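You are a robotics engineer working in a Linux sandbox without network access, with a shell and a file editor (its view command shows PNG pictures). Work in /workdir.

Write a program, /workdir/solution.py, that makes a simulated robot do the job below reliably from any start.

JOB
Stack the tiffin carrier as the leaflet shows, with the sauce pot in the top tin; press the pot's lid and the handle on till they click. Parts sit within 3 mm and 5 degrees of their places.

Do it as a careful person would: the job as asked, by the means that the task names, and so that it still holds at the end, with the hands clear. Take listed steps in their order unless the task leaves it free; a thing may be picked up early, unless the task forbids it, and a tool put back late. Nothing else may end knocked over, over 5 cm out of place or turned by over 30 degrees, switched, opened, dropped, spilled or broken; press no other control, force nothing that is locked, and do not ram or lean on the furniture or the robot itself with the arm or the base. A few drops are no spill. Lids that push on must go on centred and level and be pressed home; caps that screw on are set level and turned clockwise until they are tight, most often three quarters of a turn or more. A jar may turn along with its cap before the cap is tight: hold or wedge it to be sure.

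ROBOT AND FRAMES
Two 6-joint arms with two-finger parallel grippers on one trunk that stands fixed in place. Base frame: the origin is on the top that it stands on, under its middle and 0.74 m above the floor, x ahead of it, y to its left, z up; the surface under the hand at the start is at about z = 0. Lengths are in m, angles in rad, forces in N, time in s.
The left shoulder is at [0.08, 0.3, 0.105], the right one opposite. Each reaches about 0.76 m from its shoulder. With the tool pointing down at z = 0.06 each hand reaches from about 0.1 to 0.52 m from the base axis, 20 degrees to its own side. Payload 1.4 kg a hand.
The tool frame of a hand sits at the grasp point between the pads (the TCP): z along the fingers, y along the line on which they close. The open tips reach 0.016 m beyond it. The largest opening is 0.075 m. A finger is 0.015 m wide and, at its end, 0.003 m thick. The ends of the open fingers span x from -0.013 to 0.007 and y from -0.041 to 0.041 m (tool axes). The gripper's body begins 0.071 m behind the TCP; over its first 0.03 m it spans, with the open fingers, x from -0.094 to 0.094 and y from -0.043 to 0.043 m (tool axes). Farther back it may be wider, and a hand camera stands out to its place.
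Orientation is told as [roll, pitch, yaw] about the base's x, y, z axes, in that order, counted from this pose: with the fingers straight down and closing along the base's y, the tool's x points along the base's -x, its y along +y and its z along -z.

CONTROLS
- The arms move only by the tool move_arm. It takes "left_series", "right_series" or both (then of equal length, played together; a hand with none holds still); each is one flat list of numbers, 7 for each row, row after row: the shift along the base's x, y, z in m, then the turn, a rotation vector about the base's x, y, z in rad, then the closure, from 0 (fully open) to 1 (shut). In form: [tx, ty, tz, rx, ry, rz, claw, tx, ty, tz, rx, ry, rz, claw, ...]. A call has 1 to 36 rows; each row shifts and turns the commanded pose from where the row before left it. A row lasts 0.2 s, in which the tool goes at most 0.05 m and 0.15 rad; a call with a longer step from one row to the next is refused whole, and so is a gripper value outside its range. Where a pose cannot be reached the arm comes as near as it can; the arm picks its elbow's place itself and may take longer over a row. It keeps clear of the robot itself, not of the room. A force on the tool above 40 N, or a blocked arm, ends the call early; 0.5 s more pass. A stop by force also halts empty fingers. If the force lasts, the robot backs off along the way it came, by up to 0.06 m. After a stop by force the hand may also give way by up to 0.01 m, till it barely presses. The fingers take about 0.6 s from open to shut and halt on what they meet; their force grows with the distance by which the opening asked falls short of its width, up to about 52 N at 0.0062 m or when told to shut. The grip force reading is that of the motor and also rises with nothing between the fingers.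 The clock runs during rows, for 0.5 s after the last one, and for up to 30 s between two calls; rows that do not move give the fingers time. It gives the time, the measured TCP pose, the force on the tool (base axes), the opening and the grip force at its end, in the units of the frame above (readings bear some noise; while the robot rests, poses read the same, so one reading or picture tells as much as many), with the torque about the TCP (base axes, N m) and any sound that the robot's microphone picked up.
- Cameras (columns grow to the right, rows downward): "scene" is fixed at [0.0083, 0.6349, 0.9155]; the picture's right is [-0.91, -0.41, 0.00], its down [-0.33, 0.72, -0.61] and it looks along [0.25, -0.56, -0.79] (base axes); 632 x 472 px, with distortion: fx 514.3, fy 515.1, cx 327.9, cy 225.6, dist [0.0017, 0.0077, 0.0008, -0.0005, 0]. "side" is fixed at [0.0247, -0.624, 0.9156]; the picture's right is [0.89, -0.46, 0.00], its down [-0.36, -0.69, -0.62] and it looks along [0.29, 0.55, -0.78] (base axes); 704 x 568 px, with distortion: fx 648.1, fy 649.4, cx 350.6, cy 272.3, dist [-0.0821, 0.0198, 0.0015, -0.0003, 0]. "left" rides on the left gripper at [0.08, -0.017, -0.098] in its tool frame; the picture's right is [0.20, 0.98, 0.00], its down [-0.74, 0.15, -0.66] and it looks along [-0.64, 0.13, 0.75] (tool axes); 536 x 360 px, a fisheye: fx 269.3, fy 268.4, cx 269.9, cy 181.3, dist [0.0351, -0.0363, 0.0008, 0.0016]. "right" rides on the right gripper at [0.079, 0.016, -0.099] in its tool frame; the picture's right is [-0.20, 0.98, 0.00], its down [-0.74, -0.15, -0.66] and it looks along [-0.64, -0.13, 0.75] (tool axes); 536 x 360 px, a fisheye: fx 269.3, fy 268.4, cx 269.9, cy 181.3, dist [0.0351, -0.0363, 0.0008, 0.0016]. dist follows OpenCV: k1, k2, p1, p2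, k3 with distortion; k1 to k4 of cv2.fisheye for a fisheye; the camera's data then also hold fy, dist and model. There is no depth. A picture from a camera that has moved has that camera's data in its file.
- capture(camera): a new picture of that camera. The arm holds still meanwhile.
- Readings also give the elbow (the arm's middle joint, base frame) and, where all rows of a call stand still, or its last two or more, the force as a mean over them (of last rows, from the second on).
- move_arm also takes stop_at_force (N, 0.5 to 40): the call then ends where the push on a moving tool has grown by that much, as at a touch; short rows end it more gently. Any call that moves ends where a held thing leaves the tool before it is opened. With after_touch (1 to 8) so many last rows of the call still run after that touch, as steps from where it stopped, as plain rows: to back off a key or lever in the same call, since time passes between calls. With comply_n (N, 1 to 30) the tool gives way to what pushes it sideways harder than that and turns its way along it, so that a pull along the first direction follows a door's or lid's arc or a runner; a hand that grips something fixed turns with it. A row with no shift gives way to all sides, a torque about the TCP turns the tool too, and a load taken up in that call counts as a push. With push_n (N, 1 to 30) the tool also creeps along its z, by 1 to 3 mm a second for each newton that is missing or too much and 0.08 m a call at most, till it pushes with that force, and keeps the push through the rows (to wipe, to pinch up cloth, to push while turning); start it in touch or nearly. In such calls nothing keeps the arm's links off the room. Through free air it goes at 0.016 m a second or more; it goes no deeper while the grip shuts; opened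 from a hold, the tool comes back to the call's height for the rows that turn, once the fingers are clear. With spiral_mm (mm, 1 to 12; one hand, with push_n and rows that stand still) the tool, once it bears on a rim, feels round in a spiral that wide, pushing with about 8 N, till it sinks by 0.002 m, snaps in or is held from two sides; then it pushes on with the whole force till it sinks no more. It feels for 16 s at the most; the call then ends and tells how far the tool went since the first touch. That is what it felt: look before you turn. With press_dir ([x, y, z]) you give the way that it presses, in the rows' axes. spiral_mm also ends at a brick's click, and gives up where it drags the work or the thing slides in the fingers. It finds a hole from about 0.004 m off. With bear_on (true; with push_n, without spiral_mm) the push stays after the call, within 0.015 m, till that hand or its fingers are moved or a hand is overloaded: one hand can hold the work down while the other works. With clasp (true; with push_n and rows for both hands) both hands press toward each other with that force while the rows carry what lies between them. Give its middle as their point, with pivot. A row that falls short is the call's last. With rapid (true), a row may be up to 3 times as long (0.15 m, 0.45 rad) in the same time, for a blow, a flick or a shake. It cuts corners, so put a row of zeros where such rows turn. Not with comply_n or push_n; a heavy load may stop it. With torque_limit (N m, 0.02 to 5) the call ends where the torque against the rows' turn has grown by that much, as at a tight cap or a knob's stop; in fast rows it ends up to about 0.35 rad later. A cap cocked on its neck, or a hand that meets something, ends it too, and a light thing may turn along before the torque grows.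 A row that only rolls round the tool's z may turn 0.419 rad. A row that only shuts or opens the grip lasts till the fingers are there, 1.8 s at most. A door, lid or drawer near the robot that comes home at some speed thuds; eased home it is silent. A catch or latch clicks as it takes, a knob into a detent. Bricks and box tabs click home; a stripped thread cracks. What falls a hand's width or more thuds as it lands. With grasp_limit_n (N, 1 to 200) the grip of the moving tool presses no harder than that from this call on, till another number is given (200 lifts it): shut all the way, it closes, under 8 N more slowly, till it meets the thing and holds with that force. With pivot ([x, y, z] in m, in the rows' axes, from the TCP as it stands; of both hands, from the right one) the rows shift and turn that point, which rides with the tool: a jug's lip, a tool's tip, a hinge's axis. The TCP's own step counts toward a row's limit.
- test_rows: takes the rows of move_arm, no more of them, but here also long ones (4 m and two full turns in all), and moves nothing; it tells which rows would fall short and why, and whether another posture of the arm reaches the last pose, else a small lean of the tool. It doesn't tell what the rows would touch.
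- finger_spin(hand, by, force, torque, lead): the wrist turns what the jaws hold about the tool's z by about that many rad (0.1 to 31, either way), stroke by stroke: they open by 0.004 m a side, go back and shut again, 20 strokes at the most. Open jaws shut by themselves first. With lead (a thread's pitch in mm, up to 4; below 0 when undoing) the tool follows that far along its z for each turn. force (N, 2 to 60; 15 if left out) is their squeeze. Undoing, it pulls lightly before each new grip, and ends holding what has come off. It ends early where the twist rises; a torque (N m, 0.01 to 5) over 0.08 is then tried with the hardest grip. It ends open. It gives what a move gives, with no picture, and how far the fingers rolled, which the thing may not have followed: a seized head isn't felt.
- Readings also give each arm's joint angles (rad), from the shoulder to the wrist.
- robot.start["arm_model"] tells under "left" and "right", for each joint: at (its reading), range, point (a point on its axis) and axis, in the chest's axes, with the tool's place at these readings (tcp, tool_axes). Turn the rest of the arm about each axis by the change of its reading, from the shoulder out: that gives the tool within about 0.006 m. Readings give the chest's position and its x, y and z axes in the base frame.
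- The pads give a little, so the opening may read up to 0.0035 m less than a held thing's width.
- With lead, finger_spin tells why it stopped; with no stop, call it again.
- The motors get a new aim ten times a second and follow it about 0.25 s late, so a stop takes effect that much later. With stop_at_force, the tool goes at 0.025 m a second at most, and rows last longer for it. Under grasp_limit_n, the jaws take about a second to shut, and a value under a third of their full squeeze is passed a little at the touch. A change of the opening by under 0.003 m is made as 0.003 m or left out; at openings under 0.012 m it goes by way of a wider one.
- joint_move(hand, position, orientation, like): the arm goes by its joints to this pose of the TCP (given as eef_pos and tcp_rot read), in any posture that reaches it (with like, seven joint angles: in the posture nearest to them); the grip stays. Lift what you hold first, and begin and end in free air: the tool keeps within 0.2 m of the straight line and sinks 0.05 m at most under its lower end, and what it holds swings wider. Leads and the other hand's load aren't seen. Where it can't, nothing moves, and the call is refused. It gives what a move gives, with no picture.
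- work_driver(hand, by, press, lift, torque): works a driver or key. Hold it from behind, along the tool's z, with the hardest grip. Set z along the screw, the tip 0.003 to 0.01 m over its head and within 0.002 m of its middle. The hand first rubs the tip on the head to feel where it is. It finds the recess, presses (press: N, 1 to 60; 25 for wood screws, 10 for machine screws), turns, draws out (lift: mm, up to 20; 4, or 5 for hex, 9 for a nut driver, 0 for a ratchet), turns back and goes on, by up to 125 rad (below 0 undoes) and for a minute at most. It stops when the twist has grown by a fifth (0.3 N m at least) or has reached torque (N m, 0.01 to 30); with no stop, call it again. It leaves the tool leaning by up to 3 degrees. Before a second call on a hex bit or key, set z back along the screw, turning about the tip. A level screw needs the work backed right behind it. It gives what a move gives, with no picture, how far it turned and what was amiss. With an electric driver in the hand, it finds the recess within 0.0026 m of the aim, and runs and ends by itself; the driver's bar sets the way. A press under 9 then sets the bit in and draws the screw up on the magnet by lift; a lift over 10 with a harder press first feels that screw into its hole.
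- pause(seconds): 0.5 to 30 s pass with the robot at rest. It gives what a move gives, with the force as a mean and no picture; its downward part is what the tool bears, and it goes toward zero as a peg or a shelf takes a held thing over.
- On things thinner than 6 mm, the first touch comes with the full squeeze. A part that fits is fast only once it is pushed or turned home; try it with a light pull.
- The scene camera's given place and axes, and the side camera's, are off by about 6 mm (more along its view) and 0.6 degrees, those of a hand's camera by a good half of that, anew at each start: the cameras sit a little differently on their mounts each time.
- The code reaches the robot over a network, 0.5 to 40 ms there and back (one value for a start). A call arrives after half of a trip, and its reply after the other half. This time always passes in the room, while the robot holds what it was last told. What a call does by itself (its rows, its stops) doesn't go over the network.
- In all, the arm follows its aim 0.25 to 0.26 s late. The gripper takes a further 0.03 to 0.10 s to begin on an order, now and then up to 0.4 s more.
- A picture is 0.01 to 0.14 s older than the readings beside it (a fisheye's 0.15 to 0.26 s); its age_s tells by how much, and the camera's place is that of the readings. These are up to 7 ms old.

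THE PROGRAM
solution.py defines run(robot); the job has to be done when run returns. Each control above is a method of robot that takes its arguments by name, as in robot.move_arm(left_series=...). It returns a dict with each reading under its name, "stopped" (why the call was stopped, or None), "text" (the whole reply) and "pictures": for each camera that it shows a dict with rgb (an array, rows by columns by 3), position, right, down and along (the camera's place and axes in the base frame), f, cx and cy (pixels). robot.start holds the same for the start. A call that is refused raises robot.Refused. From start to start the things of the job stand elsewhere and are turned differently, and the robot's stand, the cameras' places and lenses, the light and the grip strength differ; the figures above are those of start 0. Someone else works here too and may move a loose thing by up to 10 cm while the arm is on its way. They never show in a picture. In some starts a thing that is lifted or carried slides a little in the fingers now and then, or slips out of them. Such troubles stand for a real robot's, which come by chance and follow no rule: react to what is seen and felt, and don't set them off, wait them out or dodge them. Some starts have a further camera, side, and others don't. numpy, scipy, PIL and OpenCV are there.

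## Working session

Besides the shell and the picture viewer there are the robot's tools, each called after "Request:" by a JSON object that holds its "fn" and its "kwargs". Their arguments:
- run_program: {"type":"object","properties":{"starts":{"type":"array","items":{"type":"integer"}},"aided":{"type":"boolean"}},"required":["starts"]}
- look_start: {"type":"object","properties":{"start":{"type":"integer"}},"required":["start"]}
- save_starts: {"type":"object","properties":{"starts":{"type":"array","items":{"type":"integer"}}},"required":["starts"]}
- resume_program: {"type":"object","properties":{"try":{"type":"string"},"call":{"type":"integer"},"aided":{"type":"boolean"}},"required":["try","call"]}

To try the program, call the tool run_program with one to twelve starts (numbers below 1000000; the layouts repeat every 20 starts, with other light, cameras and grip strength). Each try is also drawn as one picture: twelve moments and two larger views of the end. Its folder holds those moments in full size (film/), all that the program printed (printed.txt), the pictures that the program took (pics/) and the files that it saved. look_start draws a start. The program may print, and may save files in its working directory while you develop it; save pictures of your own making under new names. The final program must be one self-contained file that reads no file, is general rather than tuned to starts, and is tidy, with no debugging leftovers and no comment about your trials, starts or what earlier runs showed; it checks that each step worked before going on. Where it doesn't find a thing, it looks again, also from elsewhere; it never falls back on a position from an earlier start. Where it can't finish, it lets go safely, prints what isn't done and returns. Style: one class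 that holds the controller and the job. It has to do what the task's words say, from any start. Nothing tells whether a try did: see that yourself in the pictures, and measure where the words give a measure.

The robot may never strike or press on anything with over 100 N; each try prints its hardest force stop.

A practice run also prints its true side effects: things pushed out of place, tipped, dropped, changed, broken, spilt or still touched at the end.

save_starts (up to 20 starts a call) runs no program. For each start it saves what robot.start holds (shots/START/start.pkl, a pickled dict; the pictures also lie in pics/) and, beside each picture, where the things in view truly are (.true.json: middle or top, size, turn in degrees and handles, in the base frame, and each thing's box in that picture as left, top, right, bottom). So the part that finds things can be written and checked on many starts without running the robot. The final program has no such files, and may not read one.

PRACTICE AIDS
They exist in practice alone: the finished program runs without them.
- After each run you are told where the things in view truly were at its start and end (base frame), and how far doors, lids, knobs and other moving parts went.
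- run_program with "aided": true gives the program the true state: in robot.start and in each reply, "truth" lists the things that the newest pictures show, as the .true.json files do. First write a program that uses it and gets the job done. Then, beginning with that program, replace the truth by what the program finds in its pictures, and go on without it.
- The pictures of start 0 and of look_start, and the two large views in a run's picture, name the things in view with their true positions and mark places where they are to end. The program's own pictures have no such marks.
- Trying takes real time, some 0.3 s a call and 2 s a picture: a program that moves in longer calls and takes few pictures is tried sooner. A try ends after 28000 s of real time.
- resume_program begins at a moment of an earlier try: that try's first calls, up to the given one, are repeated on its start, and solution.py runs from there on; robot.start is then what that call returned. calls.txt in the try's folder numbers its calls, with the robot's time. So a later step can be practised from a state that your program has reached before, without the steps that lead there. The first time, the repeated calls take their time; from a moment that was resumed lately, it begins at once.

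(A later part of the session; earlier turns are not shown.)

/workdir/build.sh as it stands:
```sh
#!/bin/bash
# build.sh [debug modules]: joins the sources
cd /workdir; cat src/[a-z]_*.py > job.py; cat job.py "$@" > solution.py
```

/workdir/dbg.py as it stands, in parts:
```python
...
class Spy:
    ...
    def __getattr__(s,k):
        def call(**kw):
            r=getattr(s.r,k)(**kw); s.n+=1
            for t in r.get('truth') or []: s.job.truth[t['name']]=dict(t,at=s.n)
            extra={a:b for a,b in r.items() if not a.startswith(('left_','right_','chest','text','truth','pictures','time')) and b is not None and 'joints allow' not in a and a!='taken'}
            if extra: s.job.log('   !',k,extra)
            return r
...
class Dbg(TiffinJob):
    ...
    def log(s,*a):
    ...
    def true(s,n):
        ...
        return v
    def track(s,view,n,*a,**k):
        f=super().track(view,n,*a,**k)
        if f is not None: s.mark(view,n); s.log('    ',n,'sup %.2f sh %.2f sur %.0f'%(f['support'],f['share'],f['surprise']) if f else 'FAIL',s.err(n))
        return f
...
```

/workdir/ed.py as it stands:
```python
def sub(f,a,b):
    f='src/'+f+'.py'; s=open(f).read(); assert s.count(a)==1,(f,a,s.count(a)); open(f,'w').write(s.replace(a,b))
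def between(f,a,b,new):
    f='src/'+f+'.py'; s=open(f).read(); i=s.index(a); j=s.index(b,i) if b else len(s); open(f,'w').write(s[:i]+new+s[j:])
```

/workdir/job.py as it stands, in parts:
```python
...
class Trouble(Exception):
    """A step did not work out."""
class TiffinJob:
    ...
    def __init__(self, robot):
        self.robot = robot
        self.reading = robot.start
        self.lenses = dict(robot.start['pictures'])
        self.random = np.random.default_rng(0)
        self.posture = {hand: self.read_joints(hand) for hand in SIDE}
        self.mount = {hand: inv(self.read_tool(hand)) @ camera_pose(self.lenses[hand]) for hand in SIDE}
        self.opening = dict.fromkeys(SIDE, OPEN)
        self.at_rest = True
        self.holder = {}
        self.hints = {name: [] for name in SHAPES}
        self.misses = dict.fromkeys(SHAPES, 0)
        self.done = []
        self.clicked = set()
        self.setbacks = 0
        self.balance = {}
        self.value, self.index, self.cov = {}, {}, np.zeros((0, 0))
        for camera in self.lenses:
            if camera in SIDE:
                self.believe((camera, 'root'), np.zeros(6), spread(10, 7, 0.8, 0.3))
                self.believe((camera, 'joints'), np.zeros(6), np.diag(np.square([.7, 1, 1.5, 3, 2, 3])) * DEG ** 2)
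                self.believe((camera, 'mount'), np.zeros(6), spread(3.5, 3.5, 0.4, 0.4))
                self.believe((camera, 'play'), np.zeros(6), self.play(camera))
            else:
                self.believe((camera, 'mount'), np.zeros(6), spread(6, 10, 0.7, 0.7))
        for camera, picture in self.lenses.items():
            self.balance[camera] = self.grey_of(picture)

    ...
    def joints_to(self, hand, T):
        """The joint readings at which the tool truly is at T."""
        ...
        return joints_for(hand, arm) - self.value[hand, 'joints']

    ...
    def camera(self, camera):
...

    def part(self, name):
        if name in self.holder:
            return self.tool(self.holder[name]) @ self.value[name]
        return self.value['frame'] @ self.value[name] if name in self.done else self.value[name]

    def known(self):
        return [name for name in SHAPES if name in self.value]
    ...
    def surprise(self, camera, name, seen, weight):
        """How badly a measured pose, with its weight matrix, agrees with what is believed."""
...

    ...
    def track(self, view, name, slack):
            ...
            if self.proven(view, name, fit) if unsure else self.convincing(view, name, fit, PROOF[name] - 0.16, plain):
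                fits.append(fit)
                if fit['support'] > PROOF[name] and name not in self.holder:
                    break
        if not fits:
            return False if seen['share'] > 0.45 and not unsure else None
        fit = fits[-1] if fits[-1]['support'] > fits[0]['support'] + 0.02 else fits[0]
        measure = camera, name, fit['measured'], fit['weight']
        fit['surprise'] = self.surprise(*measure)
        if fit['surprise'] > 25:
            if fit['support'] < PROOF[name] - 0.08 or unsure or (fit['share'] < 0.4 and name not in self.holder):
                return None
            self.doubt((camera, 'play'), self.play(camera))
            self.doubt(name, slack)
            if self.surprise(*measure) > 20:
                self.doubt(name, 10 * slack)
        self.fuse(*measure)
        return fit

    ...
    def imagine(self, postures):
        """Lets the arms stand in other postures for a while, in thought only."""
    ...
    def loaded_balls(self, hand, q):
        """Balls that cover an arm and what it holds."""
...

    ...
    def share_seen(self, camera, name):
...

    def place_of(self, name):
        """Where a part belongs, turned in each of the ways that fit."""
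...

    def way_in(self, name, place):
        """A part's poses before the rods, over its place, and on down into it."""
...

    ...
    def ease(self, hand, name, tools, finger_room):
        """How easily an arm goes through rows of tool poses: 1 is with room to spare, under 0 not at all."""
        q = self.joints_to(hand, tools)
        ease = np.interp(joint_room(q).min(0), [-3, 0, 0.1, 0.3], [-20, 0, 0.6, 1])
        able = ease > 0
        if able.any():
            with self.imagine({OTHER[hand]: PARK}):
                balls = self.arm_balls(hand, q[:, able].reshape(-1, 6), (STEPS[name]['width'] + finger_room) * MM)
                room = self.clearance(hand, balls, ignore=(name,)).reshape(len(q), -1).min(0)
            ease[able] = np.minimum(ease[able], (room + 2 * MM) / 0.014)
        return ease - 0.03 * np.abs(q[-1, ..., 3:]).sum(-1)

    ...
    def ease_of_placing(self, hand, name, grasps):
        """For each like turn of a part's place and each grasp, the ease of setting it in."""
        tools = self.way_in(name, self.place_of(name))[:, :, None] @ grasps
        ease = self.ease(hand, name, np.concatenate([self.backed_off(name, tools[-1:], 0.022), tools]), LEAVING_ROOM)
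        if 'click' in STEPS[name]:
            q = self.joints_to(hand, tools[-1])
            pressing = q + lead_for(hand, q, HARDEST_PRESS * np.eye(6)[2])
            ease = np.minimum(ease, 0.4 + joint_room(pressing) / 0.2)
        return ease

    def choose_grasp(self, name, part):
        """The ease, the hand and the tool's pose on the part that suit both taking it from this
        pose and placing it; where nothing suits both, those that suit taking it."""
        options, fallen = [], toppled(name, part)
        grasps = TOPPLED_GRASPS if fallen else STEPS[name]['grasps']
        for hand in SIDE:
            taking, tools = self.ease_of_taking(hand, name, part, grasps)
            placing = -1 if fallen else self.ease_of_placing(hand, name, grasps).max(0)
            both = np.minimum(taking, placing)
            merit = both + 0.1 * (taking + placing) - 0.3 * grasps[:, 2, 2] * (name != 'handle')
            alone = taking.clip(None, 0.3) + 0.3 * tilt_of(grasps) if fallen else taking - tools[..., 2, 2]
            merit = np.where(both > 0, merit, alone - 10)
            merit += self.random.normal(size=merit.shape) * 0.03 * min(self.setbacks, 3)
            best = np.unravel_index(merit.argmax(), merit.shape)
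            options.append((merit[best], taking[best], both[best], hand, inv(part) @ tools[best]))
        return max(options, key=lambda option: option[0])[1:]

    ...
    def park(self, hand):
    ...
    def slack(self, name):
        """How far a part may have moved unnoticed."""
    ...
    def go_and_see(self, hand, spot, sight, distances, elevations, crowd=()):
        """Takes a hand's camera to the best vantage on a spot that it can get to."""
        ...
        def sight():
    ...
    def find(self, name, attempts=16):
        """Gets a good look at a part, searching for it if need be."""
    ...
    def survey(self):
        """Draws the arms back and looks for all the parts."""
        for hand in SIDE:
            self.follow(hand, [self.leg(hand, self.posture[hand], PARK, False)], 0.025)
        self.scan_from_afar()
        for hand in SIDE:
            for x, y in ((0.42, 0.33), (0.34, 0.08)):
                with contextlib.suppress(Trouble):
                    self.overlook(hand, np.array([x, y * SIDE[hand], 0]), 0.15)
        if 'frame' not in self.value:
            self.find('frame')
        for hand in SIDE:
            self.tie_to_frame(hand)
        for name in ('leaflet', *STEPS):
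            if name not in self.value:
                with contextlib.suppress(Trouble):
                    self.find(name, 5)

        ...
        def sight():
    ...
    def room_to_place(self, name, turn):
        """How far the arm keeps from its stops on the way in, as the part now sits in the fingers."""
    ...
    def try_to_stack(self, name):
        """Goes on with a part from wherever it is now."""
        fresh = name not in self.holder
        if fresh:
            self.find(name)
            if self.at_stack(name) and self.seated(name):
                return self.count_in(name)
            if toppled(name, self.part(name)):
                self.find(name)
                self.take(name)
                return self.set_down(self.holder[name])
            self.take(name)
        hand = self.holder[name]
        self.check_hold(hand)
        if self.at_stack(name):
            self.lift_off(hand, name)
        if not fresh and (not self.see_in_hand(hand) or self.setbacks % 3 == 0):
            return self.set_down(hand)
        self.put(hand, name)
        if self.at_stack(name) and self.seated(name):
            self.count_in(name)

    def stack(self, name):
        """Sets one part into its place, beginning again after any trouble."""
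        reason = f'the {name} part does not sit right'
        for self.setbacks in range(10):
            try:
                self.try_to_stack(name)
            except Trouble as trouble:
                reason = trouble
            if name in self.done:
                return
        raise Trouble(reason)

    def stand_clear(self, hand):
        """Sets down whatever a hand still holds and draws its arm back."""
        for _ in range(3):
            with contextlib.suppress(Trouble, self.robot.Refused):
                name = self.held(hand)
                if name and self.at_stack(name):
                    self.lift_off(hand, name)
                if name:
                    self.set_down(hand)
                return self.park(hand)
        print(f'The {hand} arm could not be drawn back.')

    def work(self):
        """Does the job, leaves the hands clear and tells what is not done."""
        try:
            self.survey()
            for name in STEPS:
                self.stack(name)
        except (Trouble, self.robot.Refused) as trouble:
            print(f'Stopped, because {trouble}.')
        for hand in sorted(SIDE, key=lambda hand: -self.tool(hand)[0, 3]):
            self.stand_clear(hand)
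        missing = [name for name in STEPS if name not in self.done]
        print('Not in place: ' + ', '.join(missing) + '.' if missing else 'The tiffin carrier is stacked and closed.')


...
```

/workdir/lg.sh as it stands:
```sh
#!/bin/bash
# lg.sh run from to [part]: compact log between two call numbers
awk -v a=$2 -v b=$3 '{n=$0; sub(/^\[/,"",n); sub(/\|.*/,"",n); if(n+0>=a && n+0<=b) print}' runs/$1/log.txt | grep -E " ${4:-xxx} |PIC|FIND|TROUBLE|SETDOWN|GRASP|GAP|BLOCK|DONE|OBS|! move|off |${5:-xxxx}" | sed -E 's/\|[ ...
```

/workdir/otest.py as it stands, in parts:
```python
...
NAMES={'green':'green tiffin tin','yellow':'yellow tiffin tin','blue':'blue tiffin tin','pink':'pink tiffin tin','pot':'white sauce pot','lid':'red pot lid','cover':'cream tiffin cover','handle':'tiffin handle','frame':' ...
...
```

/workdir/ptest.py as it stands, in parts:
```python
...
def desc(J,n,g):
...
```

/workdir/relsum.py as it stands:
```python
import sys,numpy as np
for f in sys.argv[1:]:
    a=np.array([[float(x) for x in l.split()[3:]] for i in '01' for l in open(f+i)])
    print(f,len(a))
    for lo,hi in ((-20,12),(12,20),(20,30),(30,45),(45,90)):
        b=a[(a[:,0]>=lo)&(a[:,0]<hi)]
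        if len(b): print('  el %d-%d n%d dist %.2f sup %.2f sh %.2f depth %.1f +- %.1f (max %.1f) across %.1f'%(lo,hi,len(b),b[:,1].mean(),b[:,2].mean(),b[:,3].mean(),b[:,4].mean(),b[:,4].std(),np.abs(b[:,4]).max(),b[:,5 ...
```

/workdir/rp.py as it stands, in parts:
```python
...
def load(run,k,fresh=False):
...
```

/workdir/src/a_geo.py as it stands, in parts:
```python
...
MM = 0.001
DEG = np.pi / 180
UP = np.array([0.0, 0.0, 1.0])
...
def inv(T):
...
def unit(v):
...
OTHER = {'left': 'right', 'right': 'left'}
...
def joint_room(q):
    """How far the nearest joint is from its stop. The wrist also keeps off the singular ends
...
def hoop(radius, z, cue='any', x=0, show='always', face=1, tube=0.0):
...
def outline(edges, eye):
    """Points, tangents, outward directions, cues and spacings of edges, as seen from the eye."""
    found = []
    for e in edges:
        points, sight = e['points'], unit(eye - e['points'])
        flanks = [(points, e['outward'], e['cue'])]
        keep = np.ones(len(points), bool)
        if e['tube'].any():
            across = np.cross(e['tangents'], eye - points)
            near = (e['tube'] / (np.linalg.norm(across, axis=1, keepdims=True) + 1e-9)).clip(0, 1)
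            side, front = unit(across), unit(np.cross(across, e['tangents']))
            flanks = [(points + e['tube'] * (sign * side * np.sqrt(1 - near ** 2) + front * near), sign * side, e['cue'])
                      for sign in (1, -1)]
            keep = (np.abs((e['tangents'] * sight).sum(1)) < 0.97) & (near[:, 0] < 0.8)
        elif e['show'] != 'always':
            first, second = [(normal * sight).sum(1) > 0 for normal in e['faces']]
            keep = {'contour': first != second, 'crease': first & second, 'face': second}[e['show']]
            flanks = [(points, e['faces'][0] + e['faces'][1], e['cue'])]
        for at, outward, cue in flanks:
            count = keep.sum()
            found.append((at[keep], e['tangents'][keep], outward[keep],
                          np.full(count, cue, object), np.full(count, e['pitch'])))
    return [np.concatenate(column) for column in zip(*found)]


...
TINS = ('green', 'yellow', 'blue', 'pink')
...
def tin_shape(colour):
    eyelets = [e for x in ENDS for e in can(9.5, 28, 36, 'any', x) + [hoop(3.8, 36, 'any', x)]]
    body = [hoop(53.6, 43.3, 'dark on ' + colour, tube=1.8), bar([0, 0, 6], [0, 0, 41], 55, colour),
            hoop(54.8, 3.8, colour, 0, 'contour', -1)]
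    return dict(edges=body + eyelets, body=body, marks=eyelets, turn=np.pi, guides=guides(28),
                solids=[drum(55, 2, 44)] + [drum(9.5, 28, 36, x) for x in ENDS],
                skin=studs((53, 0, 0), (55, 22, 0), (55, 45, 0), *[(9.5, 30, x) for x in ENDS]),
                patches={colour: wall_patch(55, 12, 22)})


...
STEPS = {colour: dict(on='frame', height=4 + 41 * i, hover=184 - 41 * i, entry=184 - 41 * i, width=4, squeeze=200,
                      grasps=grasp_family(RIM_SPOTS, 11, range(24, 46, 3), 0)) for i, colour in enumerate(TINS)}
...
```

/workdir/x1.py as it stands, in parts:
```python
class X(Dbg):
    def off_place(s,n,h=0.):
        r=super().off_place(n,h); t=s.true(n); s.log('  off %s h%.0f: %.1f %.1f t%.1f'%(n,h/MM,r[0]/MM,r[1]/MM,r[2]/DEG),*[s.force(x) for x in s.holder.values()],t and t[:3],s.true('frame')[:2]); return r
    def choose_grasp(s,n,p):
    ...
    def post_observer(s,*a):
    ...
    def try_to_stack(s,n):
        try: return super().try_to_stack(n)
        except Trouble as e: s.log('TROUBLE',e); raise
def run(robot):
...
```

View /workdir/v/m.png

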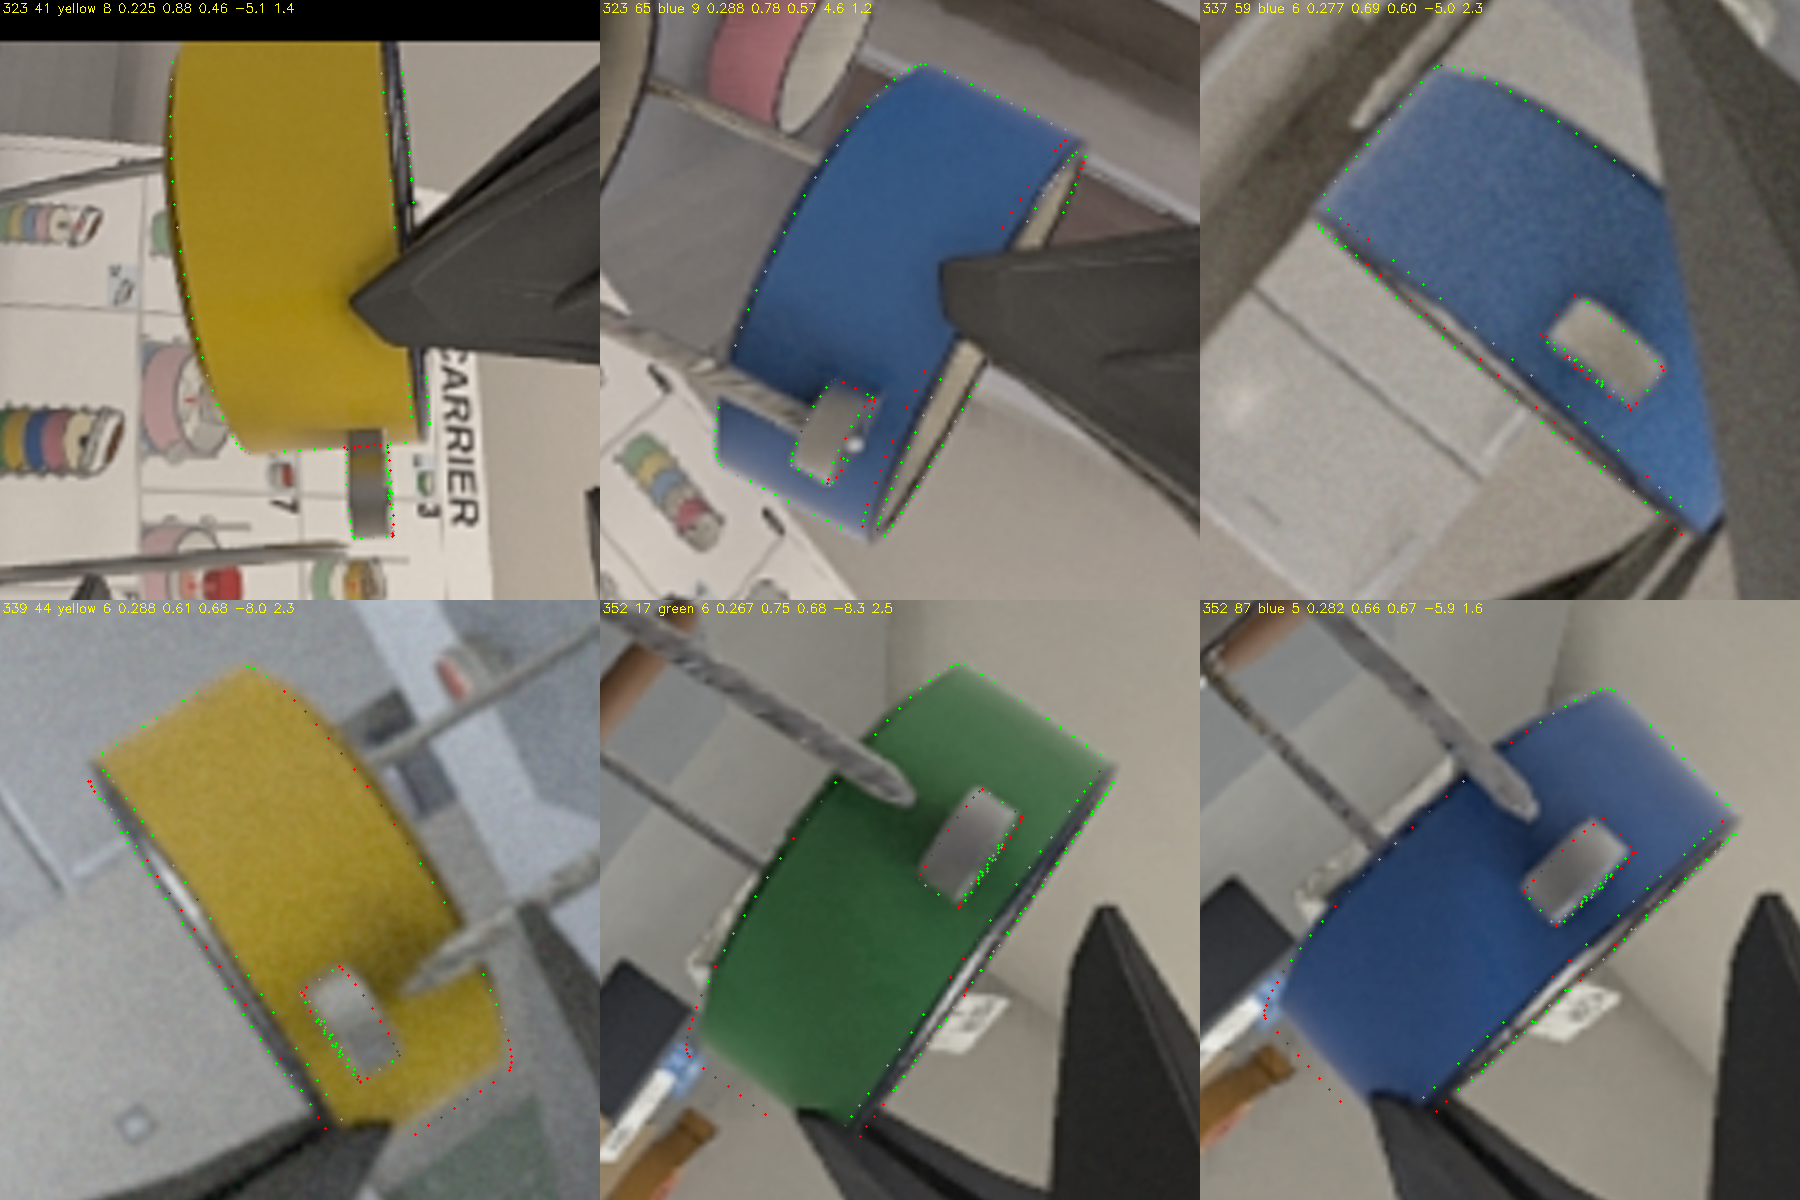

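```bash
cd /workdir && export OMP_NUM_THREADS=1 && cat > e4.py <<'E'
from ed import *
sub('a_geo','''            first, second = [(normal * sight).sum(1) > 0 for normal in e['faces']]
            keep = {'contour': first != second, 'crease': first & second, 'face': second}[e['show']]
''','''            first, second = [(normal * sight).sum(1) for normal in e['faces']]
            keep = {'contour': first * second < 0, 'crease': (first > 0) & (second > 0.15),
                    'face': second > 0.15}[e['show']]
''')
sub('a_geo',"[hoop(3.8, 36, 'any', x)]","[hoop(3.8, 36, 'any', x, 'face')]")
E
python e4.py; ./build.sh dbg.py x1.py; (python rel.py x 0 > rel_n20 & python rel.py x 1 > rel_n21; wait); python relsum.py rel_new rel_n2
cat > obs.py <<'E'
from rp import *
import sys
for run in sorted(glob.glob('runs/025*'))[int(sys.argv[1])::2]:
    got=set(); out=[]
    for f in sorted(glob.glob(run+'/s[0-9]*.pkl')):
        k=int(f[-7:-4]); st=pickle.load(open(f,'rb'))['state']
        if not st['holder']: continue
        n,h=next(iter(st['holder'].items()))
        if n in got: continue
        got.add(n); J,v=load(run,k); J.track(v,n,J.slack(n))
        turn=J.ease_of_placing(h,n,inv(J.value[n])[None])[:,0].argmax()
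        def travel(hand,goal): J.posture[hand]=goal
        J.travel=travel; J.set_fingers=lambda *a,**k:None
        cams=J.post_observer(h,n,turn)
        way=J.way_in(n,J.place_of(n)[turn]); q=J.joints_to(h,way@inv(J.value[n])); o=OTHER[h]
        d=J.camera(o)[:3,3]-(way[1,:3,3]+0.02*UP)
        with J.imagine({h:q[1]}): a,b=J.share_seen(o,n),J.share_seen(o,STEPS[n]['on'])
        with J.imagine({h:q[-1]}): c=J.share_seen(o,n)
        out.append('%s el%2.0f %.2f %.0f/%.0f/%.0f'%(n[:2],np.arcsin(unit(d)[2])/DEG,np.linalg.norm(d),100*a,100*b,100*c))
    print(run[-3:],'|'.join(out),flush=True)
E
(python obs.py 0 & python obs.py 1; wait)
```

```text
rel_new 188
  el -20-12 n101 dist 0.28 sup 0.68 sh 0.64 depth 0.4 +- 2.9 (max 9.8) across 1.2
  el 12-20 n32 dist 0.29 sup 0.78 sh 0.58 depth 1.1 +- 1.9 (max 3.6) across 1.2
  el 20-30 n34 dist 0.31 sup 0.82 sh 0.55 depth 0.7 +- 1.8 (max 5.0) across 0.9
  el 30-45 n21 dist 0.33 sup 0.83 sh 0.58 depth -0.2 +- 1.1 (max 3.0) across 1.0
rel_n2 188
  el -20-12 n101 dist 0.28 sup 0.69 sh 0.65 depth 0.6 +- 2.8 (max 8.0) across 1.2
  el 12-20 n32 dist 0.29 sup 0.78 sh 0.59 depth 1.1 +- 1.9 (max 3.6) across 1.2
  el 20-30 n34 dist 0.31 sup 0.82 sh 0.55 depth 0.7 +- 1.8 (max 5.0) across 0.9
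  el 30-45 n21 dist 0.33 sup 0.83 sh 0.58 depth -0.2 +- 1.1 (max 3.0) across 1.0
323 gr el 6 0.26 69/90/62|ye el21 0.26 76/50/73|bl el 8 0.29 63/55/45|pi el10 0.29 70/46/55|po el18 0.29 47/68/16|li el23 0.27 69/57/52|co el12 0.30 74/58/75|ha el 0 0.49 31/38/35
336 gr el11 0.27 72/86/63|ye el14 0.28 64/62/60|bl el 5 0.29 61/63/50|pi el13 0.28 66/47/58|po el18 0.29 46/63/15|li el29 0.29 58/52/40|co el12 0.30 74/66/72|ha el12 0.29 87/16/86
337 gr el11 0.27 72/85/65|ye el10 0.28 68/53/52|bl el11 0.24 73/50/58|pi el 9 0.28 60/43/58|po el23 0.29 43/64/22|li el25 0.25 55/57/36|co el12 0.30 74/54/74|ha el16 0.27 86/13/87
338 gr el 1 0.28 63/93/59|ye el13 0.26 68/60/47|bl el 8 0.28 59/54/58|pi el 8 0.27 63/39/57|po el33 0.29 59/65/44|li el28 0.30 64/57/57|co el10 0.27 75/65/75|ha el52 0.29 62/49/58
339 gr el 1 0.28 61/92/56|ye el14 0.27 69/55/63|bl el18 0.28 65/53/57|pi el13 0.27 69/44/61|po el18 0.29 46/74/17|li el33 0.28 60/54/58|co el13 0.29 76/65/75|ha el21 0.29 68/41/68
340 gr el11 0.27 73/84/65|ye el14 0.28 67/61/64|bl el 6 0.28 70/57/67|pi el14 0.29 69/35/64|po el16 0.29 54/64/17|li el29 0.28 63/56/58|co el12 0.30 79/57/77|ha el19 0.30 80/61/87
352 gr el 1 0.28 65/89/62|ye el 4 0.28 71/62/67|bl el 7 0.29 70/48/64|pi el13 0.27 67/44/62|po el13 0.27 49/63/16|li el26 0.25 56/58/47|co el15 0.28 74/56/68|ha el13 0.29 88/64/91
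355 gr el11 0.27 68/82/59|ye el10 0.28 73/59/66|bl el 7 0.29 69/48/62|pi el13 0.28 72/47/65|po el18 0.29 41/66/12|li el23 0.29 68/53/38|co el12 0.30 78/61/76|ha el31 0.29 83/52/82
```

```bash
cd /workdir && export OMP_NUM_THREADS=1 && cat > e5.py <<'E'
from ed import *
between('g_job','''        def sight():
            with self.imagine({hand: q[1]}):''','''        except Trouble:
            self.park(observer)''','''        def sight():
            ray = self.camera(observer)[:3, 3] - way[1, :3, 3] - 0.02 * UP
            merit = 1.5 * min(unit(ray)[2], 0.4) - 1.5 * np.linalg.norm(ray)
            with self.imagine({hand: q[1]}):
                merit += self.share_seen(observer, name) + 0.6 * self.share_seen(observer, STEPS[name]['on'])
            with self.imagine({hand: q[-1]}):
                return merit + 0.5 * self.share_seen(observer, name)

        try:
            self.go_and_see(observer, way[2, :3, 3] + 0.02 * UP, sight, (0.19, 0.32), (22 if name in TINS else 14, 65),
                            list(self.loaded_balls(hand, q[[0, 1, 3, 5]])))
''')
E
python e5.py; ./build.sh dbg.py x1.py; (python obs.py 0 & python obs.py 1; wait)
```

```text
323 gr el38 0.27 72/70/66|ye el23 0.26 78/53/73|bl el29 0.26 56/37/38|pi el34 0.30 66/37/58|po el28 0.29 43/65/32|li el39 0.27 38/58/36|co el27 0.26 70/49/70|ha el39 0.31 63/23/62
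336 gr el36 0.28 70/72/60|ye el37 0.28 68/44/60|bl el18 0.31 62/58/38|pi el22 0.27 69/37/59|po el28 0.29 41/59/30|li el24 0.25 57/54/40|co el20 0.28 72/64/71|ha el35 0.27 74/14/74
338 gr el26 0.27 57/79/62|ye el23 0.27 65/55/51|bl el19 0.31 67/69/54|pi el24 0.26 70/28/59|po el27 0.30 60/66/40|li el24 0.25 65/56/45|co el20 0.28 73/64/72|ha el48 0.31 68/45/65
337 gr el36 0.27 65/72/49|ye el21 0.30 67/59/52|bl el22 0.24 61/30/65|pi el39 0.26 70/23/55|po el28 0.29 37/62/28|li el26 0.26 59/56/49|co el20 0.28 73/53/72|ha el26 0.27 83/22/85
339 gr el21 0.27 64/74/56|ye el20 0.27 61/61/54|bl el22 0.28 59/74/44|pi el24 0.28 62/41/57|po el23 0.28 44/67/24|li el29 0.27 60/57/60|co el27 0.26 68/58/69|ha el30 0.30 67/36/66
340 gr el22 0.29 65/78/64|ye el37 0.28 70/43/63|bl el25 0.29 74/47/60|pi el25 0.31 66/40/60|po el34 0.30 54/62/38|li el28 0.27 62/56/57|co el18 0.25 73/52/71|ha el24 0.29 86/53/83
352 gr el21 0.27 68/76/59|ye el35 0.28 77/43/76|bl el25 0.28 70/31/58|pi el34 0.30 67/36/61|po el21 0.24 42/66/22|li el32 0.31 51/54/51|co el23 0.25 70/53/68|ha el24 0.28 90/55/89
355 gr el36 0.28 65/72/58|ye el21 0.30 68/60/61|bl el30 0.28 70/39/63|pi el21 0.31 70/67/62|po el28 0.29 36/62/25|li el25 0.28 64/57/48|co el20 0.28 74/59/74|ha el24 0.29 85/52/84
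```

```bash
cd /workdir && export OMP_NUM_THREADS=1 && cat > t3.py <<'E'
from rp import *
for run,ks in (('338',(122,124,126,127)),('340',(111,)),('323',(33,34,35))):
  for k in ks:
    J,v=load('runs/025_start'+run,k)
    if not J.holder: print(run,k,'none'); continue
    n,h=next(iter(J.holder.items())); J.track(v,n,J.slack(n))
    e=J.ease_of_placing(h,n,inv(J.value[n])[None])[:,0]; t=e.argmax()
    q=J.joints_to(h,J.way_in(n,J.place_of(n)[t])[1:]@inv(J.value[n]))
    print(run,k,n,h,'ease %.2f turn %d room %.3f'%(e[t],t,J.room_to_place(n,t)),q[0].round(2),joint_room(J.posture[h]).round(2),J.posture[h].round(2))
E
python t3.py; grep -E "GRASP|SETDOWN|GAP" runs/025_start323/log.txt | head -18;  grep -E "GRASP lid" runs/025_start338/log.txt | head -1
```

```text
338 122 lid right ease 0.09 turn 34 room 0.042 [ 0.82  0.7   0.48  1.37 -0.02 -0.03] 0.7 [ 0.05 -0.45  2.35  0.68  0.19  0.34]
338 124 lid right ease 0.01 turn 35 room 0.008 [ 0.8   0.73  0.45  1.39 -0.1  -0.19] 0.33 [0.92 0.42 0.92 1.21 0.03 0.07]
338 126 lid right ease 0.01 turn 34 room 0.007 [ 0.82  0.72  0.45  1.38 -0.02 -0.04] 0.04 [ 0.82  0.71  0.48  1.36 -0.01 -0.03]
338 127 lid right ease 0.07 turn 34 room 0.018 [ 0.82  0.72  0.46  1.38 -0.02 -0.05] 0.3 [0.93 0.46 0.87 1.23 0.04 0.07]
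340 111 lid right ease -0.03 turn 31 room 0.002 [0.81 0.57 0.69 1.53 0.03 0.06] 0.73 [ 0.13  0.12  1.85  0.81 -0.02 -0.13]
323 33 none
323 34 none
323 35 yellow left ease -3.25 turn 0 room -0.421 [-0.39  0.81  0.25  1.96  0.43  1.29] 0.31 [-0.34 -0.29  2.11  1.23  0.4   1.61]
[44|103] GRASP green right take 0.99 both 0.88 lean 42
[65|123]   GAP 0.0042 force 60 [-0.6  0.1  0.3]
[143|301] GRASP yellow left take 0.91 both -3.22 lean 24
[156|318]   GAP 0.0032 force 60 [ 1.4 -0.6 -0.3]
[159|326] SETDOWN
[159|327] GRASP yellow left take 0.94 both 0.94 lean 36
[159|328] GRASP yellow left take 0.92 both 0.92 lean 33
[159|328] GRASP yellow left take 0.98 both 0.98 lean 36
[159|329] GRASP yellow left take 0.92 both 0.79 lean 39
[159|329] GRASP yellow left take 0.94 both 0.94 lean 36
[159|330] GRASP yellow left take 0.93 both 0.93 lean 36
[159|330] GRASP yellow left take 0.94 both 0.94 lean 33
[159|331] GRASP yellow left take 0.90 both 0.90 lean 45
[159|332] GRASP yellow left take 0.95 both 0.95 lean 36
[159|332] GRASP yellow left take 0.96 both 0.96 lean 33
[185|385] GRASP yellow left take 0.98 both 0.98 lean 36
[198|407]   GAP 0.0042 force 60 [0.1 0.6 0.3]
[270|552] GRASP blue left take 0.92 both 0.92 lean 33
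[623|1102] GRASP lid right take 0.97 both 0.45 lean 30
```

```bash
cd /workdir && export OMP_NUM_THREADS=1 && cat > e6.py <<'E'
from ed import *
sub('d_plan','''            ease[able] = np.minimum(ease[able], (room + 2 * MM) / 0.014)
''','''            ease[able] = np.minimum(ease[able], (room + 2 * MM) / 0.014 - 0.25 * (1 - ease[able]))
''')
sub('d_plan','''            ease = np.minimum(ease, 0.4 + joint_room(pressing) / 0.2)''','''            ease = np.minimum(ease, 0.4 + joint_room(pressing) / 0.2)''')
E
python e6.py; ./build.sh dbg.py x1.py; cat > pt2.py <<'E'
from ptest import *
rng=np.random.default_rng(1)
for i in range(int(sys.argv[1]),20,2):
    J=load(i,rng); out=[]
    for n in STEPS:
        e0,e,h,g=J.choose_grasp(n,J.part(n))
        ee=J.ease_of_placing(h,n,g[None])[:,0]; t=ee.argmax()
        room=joint_room(J.joints_to(h,J.way_in(n,J.place_of(n)[t])[1:]@g)).min()
        out.append('%s%5.2f %s r%.2f'%(h[0].upper(),e,desc(J,n,g)[4:],room))
        J.value[n]=J.place_of(n)[0]
    print('%2d'%i,'|'.join(out))
E
(python pt2.py 0 & python pt2.py 1; wait) | sort -n
```

```text
 0 R 0.97 33 r0.32|R 0.98 33 r0.33|R 0.30 27 r0.12|L 0.97 33 r0.33|L 0.42 25 r0.15|R 0.47 30 r0.32|L 0.96 30 r0.35|R 0.91 55 r0.40
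 1 R 0.93 42 r0.28|L 0.83 36 r0.24|L 0.91 33 r0.34|L 0.94 33 r0.30|L 0.42 25 r0.18|L 0.49 35 r0.54|L 0.97 30 r0.38|L 0.93 90 r0.44
 2 R 0.97 36 r0.35|R 0.97 36 r0.36|R 0.92 36 r0.31|L 0.96 36 r0.36|L 0.34 30 r0.20|R 0.48 35 r0.43|L 0.97 35 r0.46|R 0.45 55 r0.25
 3 R 0.89 42 r0.29|L 0.06 24 r0.02|L 0.92 33 r0.34|L 0.94 33 r0.30|L 0.42 25 r0.18|L 0.49 40 r0.63|L 0.97 30 r0.38|R 0.92 90 r0.49
 4 R 0.95 42 r0.29|L 0.66 36 r0.18|L 0.95 33 r0.34|L 0.95 33 r0.30|L 0.42 25 r0.18|L 0.49 40 r0.63|L 0.97 30 r0.38|L 0.77 57 r0.46
 5 R 0.90 36 r0.29|R 0.98 42 r0.53|R 0.92 36 r0.36|L 0.94 39 r0.33|L 0.34 30 r0.20|R 0.48 35 r0.43|L 0.97 35 r0.46|R 0.45 55 r0.25
 6 R 0.93 42 r0.28|L 0.93 33 r0.30|L 0.92 39 r0.30|L 0.96 33 r0.35|L 0.42 25 r0.18|R 0.45 40 r0.25|L 0.97 30 r0.38|R 0.87 99 r0.49
 7 R 0.98 45 r0.46|L 0.92 36 r0.30|R 0.93 42 r0.28|L 0.97 33 r0.35|L 0.42 25 r0.18|R 0.45 40 r0.25|L 0.97 30 r0.38|L 0.77 57 r0.46
 8 R 0.95 36 r0.32|R 0.92 42 r0.50|L 0.96 33 r0.31|L 0.93 36 r0.30|L 0.45 20 r0.08|R 0.48 35 r0.43|L 0.97 30 r0.39|R 0.87 99 r0.46
 9 R 0.97 36 r0.32|R 0.34 45 r0.42|R 0.98 36 r0.37|L 0.94 36 r0.32|L 0.34 30 r0.20|R 0.48 35 r0.43|L 0.97 35 r0.46|R 0.89 90 r0.49
10 R 0.97 42 r0.36|L 0.95 33 r0.30|L 0.97 36 r0.37|L 0.93 39 r0.30|L 0.40 30 r0.30|R 0.47 35 r0.30|L 0.96 30 r0.34|L 0.74 56 r0.38
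11 R 0.95 36 r0.32|R 0.93 36 r0.32|L 0.96 33 r0.33|L 0.94 33 r0.31|L 0.45 20 r0.08|R 0.48 35 r0.43|L 0.97 30 r0.39|R 0.93 55 r0.47
12 R 0.98 39 r0.39|R-1.38 24 r-0.20|R 0.93 39 r0.39|L 0.93 33 r0.35|L 0.49 20 r0.12|R 0.48 35 r0.34|L 0.96 30 r0.40|R 0.89 55 r0.43
13 R 0.99 39 r0.40|L 0.91 33 r0.28|L 0.98 36 r0.41|L 0.93 33 r0.30|L 0.40 30 r0.30|R 0.47 35 r0.30|L 0.96 30 r0.34|L 0.74 56 r0.38
14 R 0.98 39 r0.45|L 0.91 39 r0.42|L 0.98 36 r0.36|L 0.97 36 r0.37|L 0.34 30 r0.20|R 0.48 35 r0.43|L 0.97 35 r0.46|R 0.89 90 r0.49
15 R 0.96 39 r0.45|L 0.92 36 r0.35|R 0.94 36 r0.37|L 0.97 36 r0.37|L 0.34 30 r0.20|R 0.48 35 r0.43|L 0.97 35 r0.46|R 0.45 55 r0.25
16 R 0.98 36 r0.37|R 0.94 45 r0.55|R 0.95 36 r0.31|L 0.97 36 r0.37|L 0.34 30 r0.20|R 0.48 35 r0.43|L 0.97 35 r0.46|R-11.40 90 r-1.65
17 R 0.97 36 r0.35|L 0.95 36 r0.36|L 0.96 36 r0.35|L 0.97 36 r0.37|L 0.34 30 r0.20|R 0.48 35 r0.43|L 0.97 35 r0.46|R 0.93 90 r0.49
18 R 0.99 39 r0.40|L 0.91 33 r0.30|R 0.94 42 r0.36|L 0.96 33 r0.32|L 0.40 30 r0.30|R 0.47 35 r0.30|L 0.96 30 r0.34|L 0.74 56 r0.38
19 R 0.95 42 r0.29|L 0.93 36 r0.44|R 0.87 42 r0.26|L 0.97 33 r0.35|L 0.42 25 r0.18|R 0.45 40 r0.25|L 0.97 30 r0.38|R 0.87 99 r0.49
```

```bash
cd /workdir && export OMP_NUM_THREADS=1 && cat > e7.py <<'E'
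from ed import *
sub('d_plan','0.25 * (1 - ease[able])','0.4 * (1 - ease[able])')
sub('d_plan','merit = np.where(both > 0, merit, alone - 10)','merit = np.where(both > 0.1, merit, alone - 10)')
E
python e7.py; ./build.sh dbg.py x1.py; (python pt2.py 0 & python pt2.py 1; wait) | sort -n | cut -c1-150; W=130 ./lg.sh 025_start338 172 200 green | grep -v "head pan" | head -30
```

```text
 0 R 0.97 33 r0.32|R 0.98 33 r0.33|R 0.29 27 r0.12|L 0.97 33 r0.33|L 0.40 30 r0.32|R 0.47 30 r0.32|L 0.96 30 r0.35|R 0.91 55 r0.40
 1 R 0.93 42 r0.28|L 0.83 36 r0.24|L 0.91 33 r0.34|L 0.94 33 r0.30|L 0.40 30 r0.36|L 0.49 35 r0.54|L 0.97 30 r0.38|L 0.93 90 r0.44
 2 R 0.97 36 r0.35|R 0.97 36 r0.36|R 0.92 36 r0.31|L 0.96 36 r0.36|L 0.32 30 r0.20|R 0.48 35 r0.43|L 0.97 35 r0.46|R 0.45 55 r0.25
 3 R 0.88 42 r0.29|L-1.56 24 r0.02|L 0.92 33 r0.34|L 0.94 33 r0.30|L 0.40 30 r0.36|L 0.49 40 r0.63|L 0.97 30 r0.38|R 0.92 90 r0.49
 4 R 0.95 42 r0.29|L 0.66 36 r0.18|L 0.95 33 r0.34|L 0.95 33 r0.30|L 0.40 30 r0.36|L 0.49 40 r0.63|L 0.97 30 r0.38|L 0.77 57 r0.46
 5 R 0.90 36 r0.29|R 0.98 42 r0.53|R 0.92 36 r0.36|L 0.94 39 r0.33|L 0.32 30 r0.20|R 0.48 35 r0.43|L 0.97 35 r0.46|R 0.45 55 r0.25
 6 R 0.93 42 r0.28|L 0.93 33 r0.30|L 0.92 39 r0.30|L 0.96 33 r0.35|L 0.40 30 r0.36|R 0.43 40 r0.25|L 0.97 30 r0.38|R 0.87 99 r0.49
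 7 R 0.98 45 r0.46|L 0.92 36 r0.30|R 0.93 42 r0.28|L 0.97 33 r0.35|L 0.40 30 r0.36|R 0.43 40 r0.25|L 0.97 30 r0.38|L 0.77 57 r0.46
 8 R 0.95 36 r0.32|R 0.92 42 r0.50|L 0.96 33 r0.31|L 0.93 36 r0.30|L 0.41 25 r0.20|R 0.48 35 r0.43|L 0.97 30 r0.39|R 0.87 99 r0.46
 9 R 0.97 36 r0.32|R 0.34 45 r0.42|R 0.98 36 r0.37|L 0.94 36 r0.32|L 0.32 30 r0.20|R 0.48 35 r0.43|L 0.97 35 r0.46|R 0.89 90 r0.49
10 R 0.97 42 r0.36|L 0.95 33 r0.30|L 0.97 36 r0.37|L 0.93 39 r0.30|L 0.40 30 r0.30|R 0.47 35 r0.30|L 0.96 30 r0.34|L 0.74 56 r0.38
11 R 0.95 36 r0.32|R 0.93 36 r0.32|L 0.96 33 r0.33|L 0.94 33 r0.31|L 0.41 25 r0.20|R 0.48 35 r0.43|L 0.97 30 r0.39|R 0.93 55 r0.47
12 R 0.98 39 r0.39|R-1.38 24 r-0.20|R 0.93 39 r0.39|L 0.93 33 r0.35|L 0.44 20 r0.12|R 0.48 35 r0.34|L 0.96 30 r0.40|R 0.89 55 r0.43
13 R 0.99 39 r0.40|L 0.91 33 r0.28|L 0.98 36 r0.41|L 0.93 33 r0.30|L 0.40 30 r0.30|R 0.47 35 r0.30|L 0.96 30 r0.34|L 0.74 56 r0.38
14 R 0.98 39 r0.45|L 0.91 39 r0.42|L 0.98 36 r0.36|L 0.97 36 r0.37|L 0.32 30 r0.20|R 0.48 35 r0.43|L 0.97 35 r0.46|R 0.89 90 r0.49
15 R 0.96 39 r0.45|L 0.92 36 r0.35|R 0.94 36 r0.37|L 0.97 36 r0.37|L 0.32 30 r0.20|R 0.48 35 r0.43|L 0.97 35 r0.46|R 0.45 55 r0.25
16 R 0.98 36 r0.37|R 0.94 45 r0.55|R 0.95 36 r0.31|L 0.97 36 r0.37|L 0.32 30 r0.20|R 0.48 35 r0.43|L 0.97 35 r0.46|R-11.40 90 r-1.65
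17 R 0.97 36 r0.35|L 0.95 36 r0.36|L 0.96 36 r0.35|L 0.97 36 r0.37|L 0.32 30 r0.20|R 0.48 35 r0.43|L 0.97 35 r0.46|R 0.93 90 r0.49
18 R 0.99 39 r0.40|L 0.91 33 r0.30|R 0.94 42 r0.36|L 0.96 33 r0.32|L 0.40 30 r0.30|R 0.47 35 r0.30|L 0.96 30 r0.34|L 0.74 56 r0.38
19 R 0.95 42 r0.29|L 0.93 36 r0.44|R 0.87 42 r0.26|L 0.97 33 r0.35|L 0.40 30 r0.36|R 0.43 40 r0.25|L 0.97 30 r0.38|R 0.87 99 r0.49
[172] PIC 32 left [172] green sup 0.80 sh 0.55 sur 3 e[-5.2 3.3 -0.3] y-0.4 t0/0
[173] PIC 33 right [173] green sup 0.77 sh 0.58 sur 3 e[-5. 3.3 -0.3] y-0.4 t0/0
[173] off green h10: 1.6 0.6 t0.3 [ 0.7 0.6 -2.9] ([0.405, 0.049, 0.045], -90.0, 0) ([0.405, 0.05, 0.113], -90.0)
[180] PIC 34 left [180] green sup 0.74 sh 0.54 sur 4 e[-4.5 3.8 0.6] y-0.6 t0/1
[181] PIC 35 right [181] green sup 0.77 sh 0.57 sur 2 e[-4.6 3.7 0.7] y-0.6 t0/1
[181] off green h0: 0.6 1.2 t0.7 [-0.8 -1.5 3.1] ([0.406, 0.05, 0.035], -90.0, 1) ([0.405, 0.05, 0.113], -90.0)
[186] PIC 36 left [187] PIC 37 right [187] TROUBLE the green part is not seen at the stack
[187] FIND green
[195] PIC 38 left [195] green sup 0.82 sh 0.63 sur 0 e[-3.5 4.8 -0.1] y0.1 t0/0
[195] off green h0: 2.4 0.3 t0.6 ([0.406, 0.05, 0.035], -90.0, 0) ([0.405, 0.05, 0.113], -90.0)
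[195] DONE green ([0.406, 0.05, 0.035], -90.0, 0, [0.012, 0.057])
[195] FIND yellow
[199] PIC 39 left [199] green sup 0.79 sh 0.45 sur 1 e[-4.6 5. -0.6] y-0.2 t0/0
[199] GRASP yellow left take 0.90 both 0.90 lean 33
```

```bash
cd /workdir && export OMP_NUM_THREADS=1 && grep -h -o "TROUBLE.*" runs/*/log.txt | sed -E 's/(green|yellow|blue|pink)/tin/' | sort | uniq -c | sort -rn | head -30; cat > mv.py <<'E'
import pickle,glob,numpy as np
from otest import NAMES
for run in sorted(glob.glob('runs/0*')):
    last={}; touched=set()
    for f in sorted(glob.glob(run+'/s[0-9]*.pkl')):
        try: s=pickle.load(open(f,'rb'))
        except Exception: break
        if 'state' not in s or 'holder' not in s['state']: break
        touched|=set(s['state']['holder'])
        for n,full in NAMES.items():
            t=s['truth'].get(full)
            if t and n not in touched:
                if n in last and np.linalg.norm(np.subtract(t['centre'],last[n]))>0.012: print(run,f[-7:-4],n,last[n],t['centre'],'done',s['state'].get('done'))
                last[n]=t['centre']
E
python mv.py
```

```text
     15 TROUBLE the handle part is not where it was
      8 TROUBLE the pot part is not to be found
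      8 TROUBLE the fingers missed the handle part
      7 TROUBLE the tin part slipped out of the fingers
      5 TROUBLE the stack is not where it was
      5 TROUBLE the right arm finds no clear way
      4 TROUBLE the left arm finds no clear way
      3 TROUBLE the tin part is not where it was
      3 TROUBLE the tin part does not line up
      3 TROUBLE the lid part slipped out of the fingers
      2 TROUBLE the tin part is not seen at the stack
      2 TROUBLE the pot part slipped out of the fingers
      2 TROUBLE the pot part is not seen at the stack
      1 TROUBLE the tin tin sticks on the rods
      1 TROUBLE the tin part does not go down into its place
      1 TROUBLE the lid part has turned in the fingers
      1 TROUBLE the handle part slipped out of the fingers
      1 TROUBLE the handle part is not seen at the stack
runs/016_start306 061 blue [0.215, -0.006, 0.029] [0.168, 0.064, 0.023] done ['green', 'yellow']
runs/024_start331 039 yellow [0.188, 0.176, 0.031] [0.185, 0.164, 0.031] done ['green']
runs/024_start335 016 green [0.453, -0.316, 0.031] [0.465, -0.258, 0.031] done []
```

```bash
cd /workdir && export OMP_NUM_THREADS=1 && cat > e8.py <<'E'
from ed import *
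sub('b_see','''        fit['surprise'] = self.surprise(*measure)
        if fit['surprise'] > 25:
''','''        if self.surprise(*measure) > 25:
''')
sub('b_see','''    def part(self, name):
        if name in self.holder:
''','''    def part(self, name):
        """Where a part is believed to be. A held one rides with its hand, a stacked one with the frame."""
        if name not in self.value:
            raise Trouble(f'the {name} part is lost from sight')
        if name in self.holder:
''')
sub('b_see','''        self.reading = robot.start
''','''        self.mishaps = (Trouble, robot.Refused, np.linalg.LinAlgError)
        self.reading = robot.start
''')
sub('g_job','''        fresh = name not in self.holder
        if fresh:
''','''        if 'frame' not in self.value:
            self.find('frame')
        fresh = name not in self.holder
        if fresh:
''')
sub('g_job','''            except Trouble as trouble:
                reason = trouble
''','''            except self.mishaps as trouble:
                reason = trouble
''')
sub('g_job','contextlib.suppress(Trouble, self.robot.Refused)','contextlib.suppress(*self.mishaps)')
sub('g_job','except (Trouble, self.robot.Refused) as trouble','except self.mishaps as trouble')
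E
python e8.py; python - <<'E'
s=open('/workdir/dbg.py').read()
s=s.replace("f['surprise']","s.sur").replace("    def track(s,view,n,*a,**k):\n","    def surprise(s,*a):\n        r=super().surprise(*a); s.sur=max(s.sur,r); return r\n    def track(s,view,n,*a,**k):\n        s.sur=0\n")
s=s.replace("a!='taken'","a not in ('taken','head pan, tilt','stops so far')")
open('/workdir/dbg.py','w').write(s)
s=open('/workdir/x1.py').read()
s=s.replace("s.true('frame')[:2])","(s.true('frame') or [])[:2])").replace("except Trouble as e: s.log('TROUBLE',e); raise","except s.mishaps as e: s.log('TROUBLE',repr(e)[8:]); raise")
open('/workdir/x1.py','w').write(s)
E
./build.sh dbg.py x1.py; python -c "import solution"; awk 'length>120{print FILENAME": "FNR": "$0}' src/*.py; python -m pyflakes job.py 2>&1 | head
```

```text
src/a_geo.py: 270:             flanks = [(points + e['tube'] * (sign * side * np.sqrt(1 - near ** 2) + front * near), sign * side, e['cue'])
src/c_find.py: 44:             score = cv2.GaussianBlur(hits.astype(np.float32), (0, 0), {'pot': 8, 'lid': 12, 'handle': 12}.get(name, 20) * MM / pitch)
src/c_find.py: 53:             score[score > 0] *= ~self.hidden_by('leaflet', self.part('leaflet'), camera[:3, 3], grid[score > 0] + 0.02 * UP, 0)
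src/c_find.py: 61:             score[score > 0] = score[score > 0] ** 0.3 * self.ring_score(view, middles + ring[0] * MM * UP, ring[1:2], ring[2])
src/c_find.py: 103:             return max((fit for fit in fits if fit and fit['support'] > 0.78), key=lambda fit: fit['support'], default=None)
src/c_find.py: 121:         return [self.best_fit(view, name, place @ shift(UP * height * MM), spread(3 if name in TINS else 9, 7, 5, 2), tries=2)
src/f_look.py: 17:         for name in sorted(names, key=lambda n: np.linalg.norm(self.part(n)[:3, 3] - eye) + 0.1 * (n in ('frame', 'handle'))):
src/f_look.py: 49:         ring = np.vstack([spot + UP * height + circle(12) * radius * share for share, height in ((0.4, 0.03), (1, 0), (1, 0.05))])
python3.13: No module named pyflakes
```

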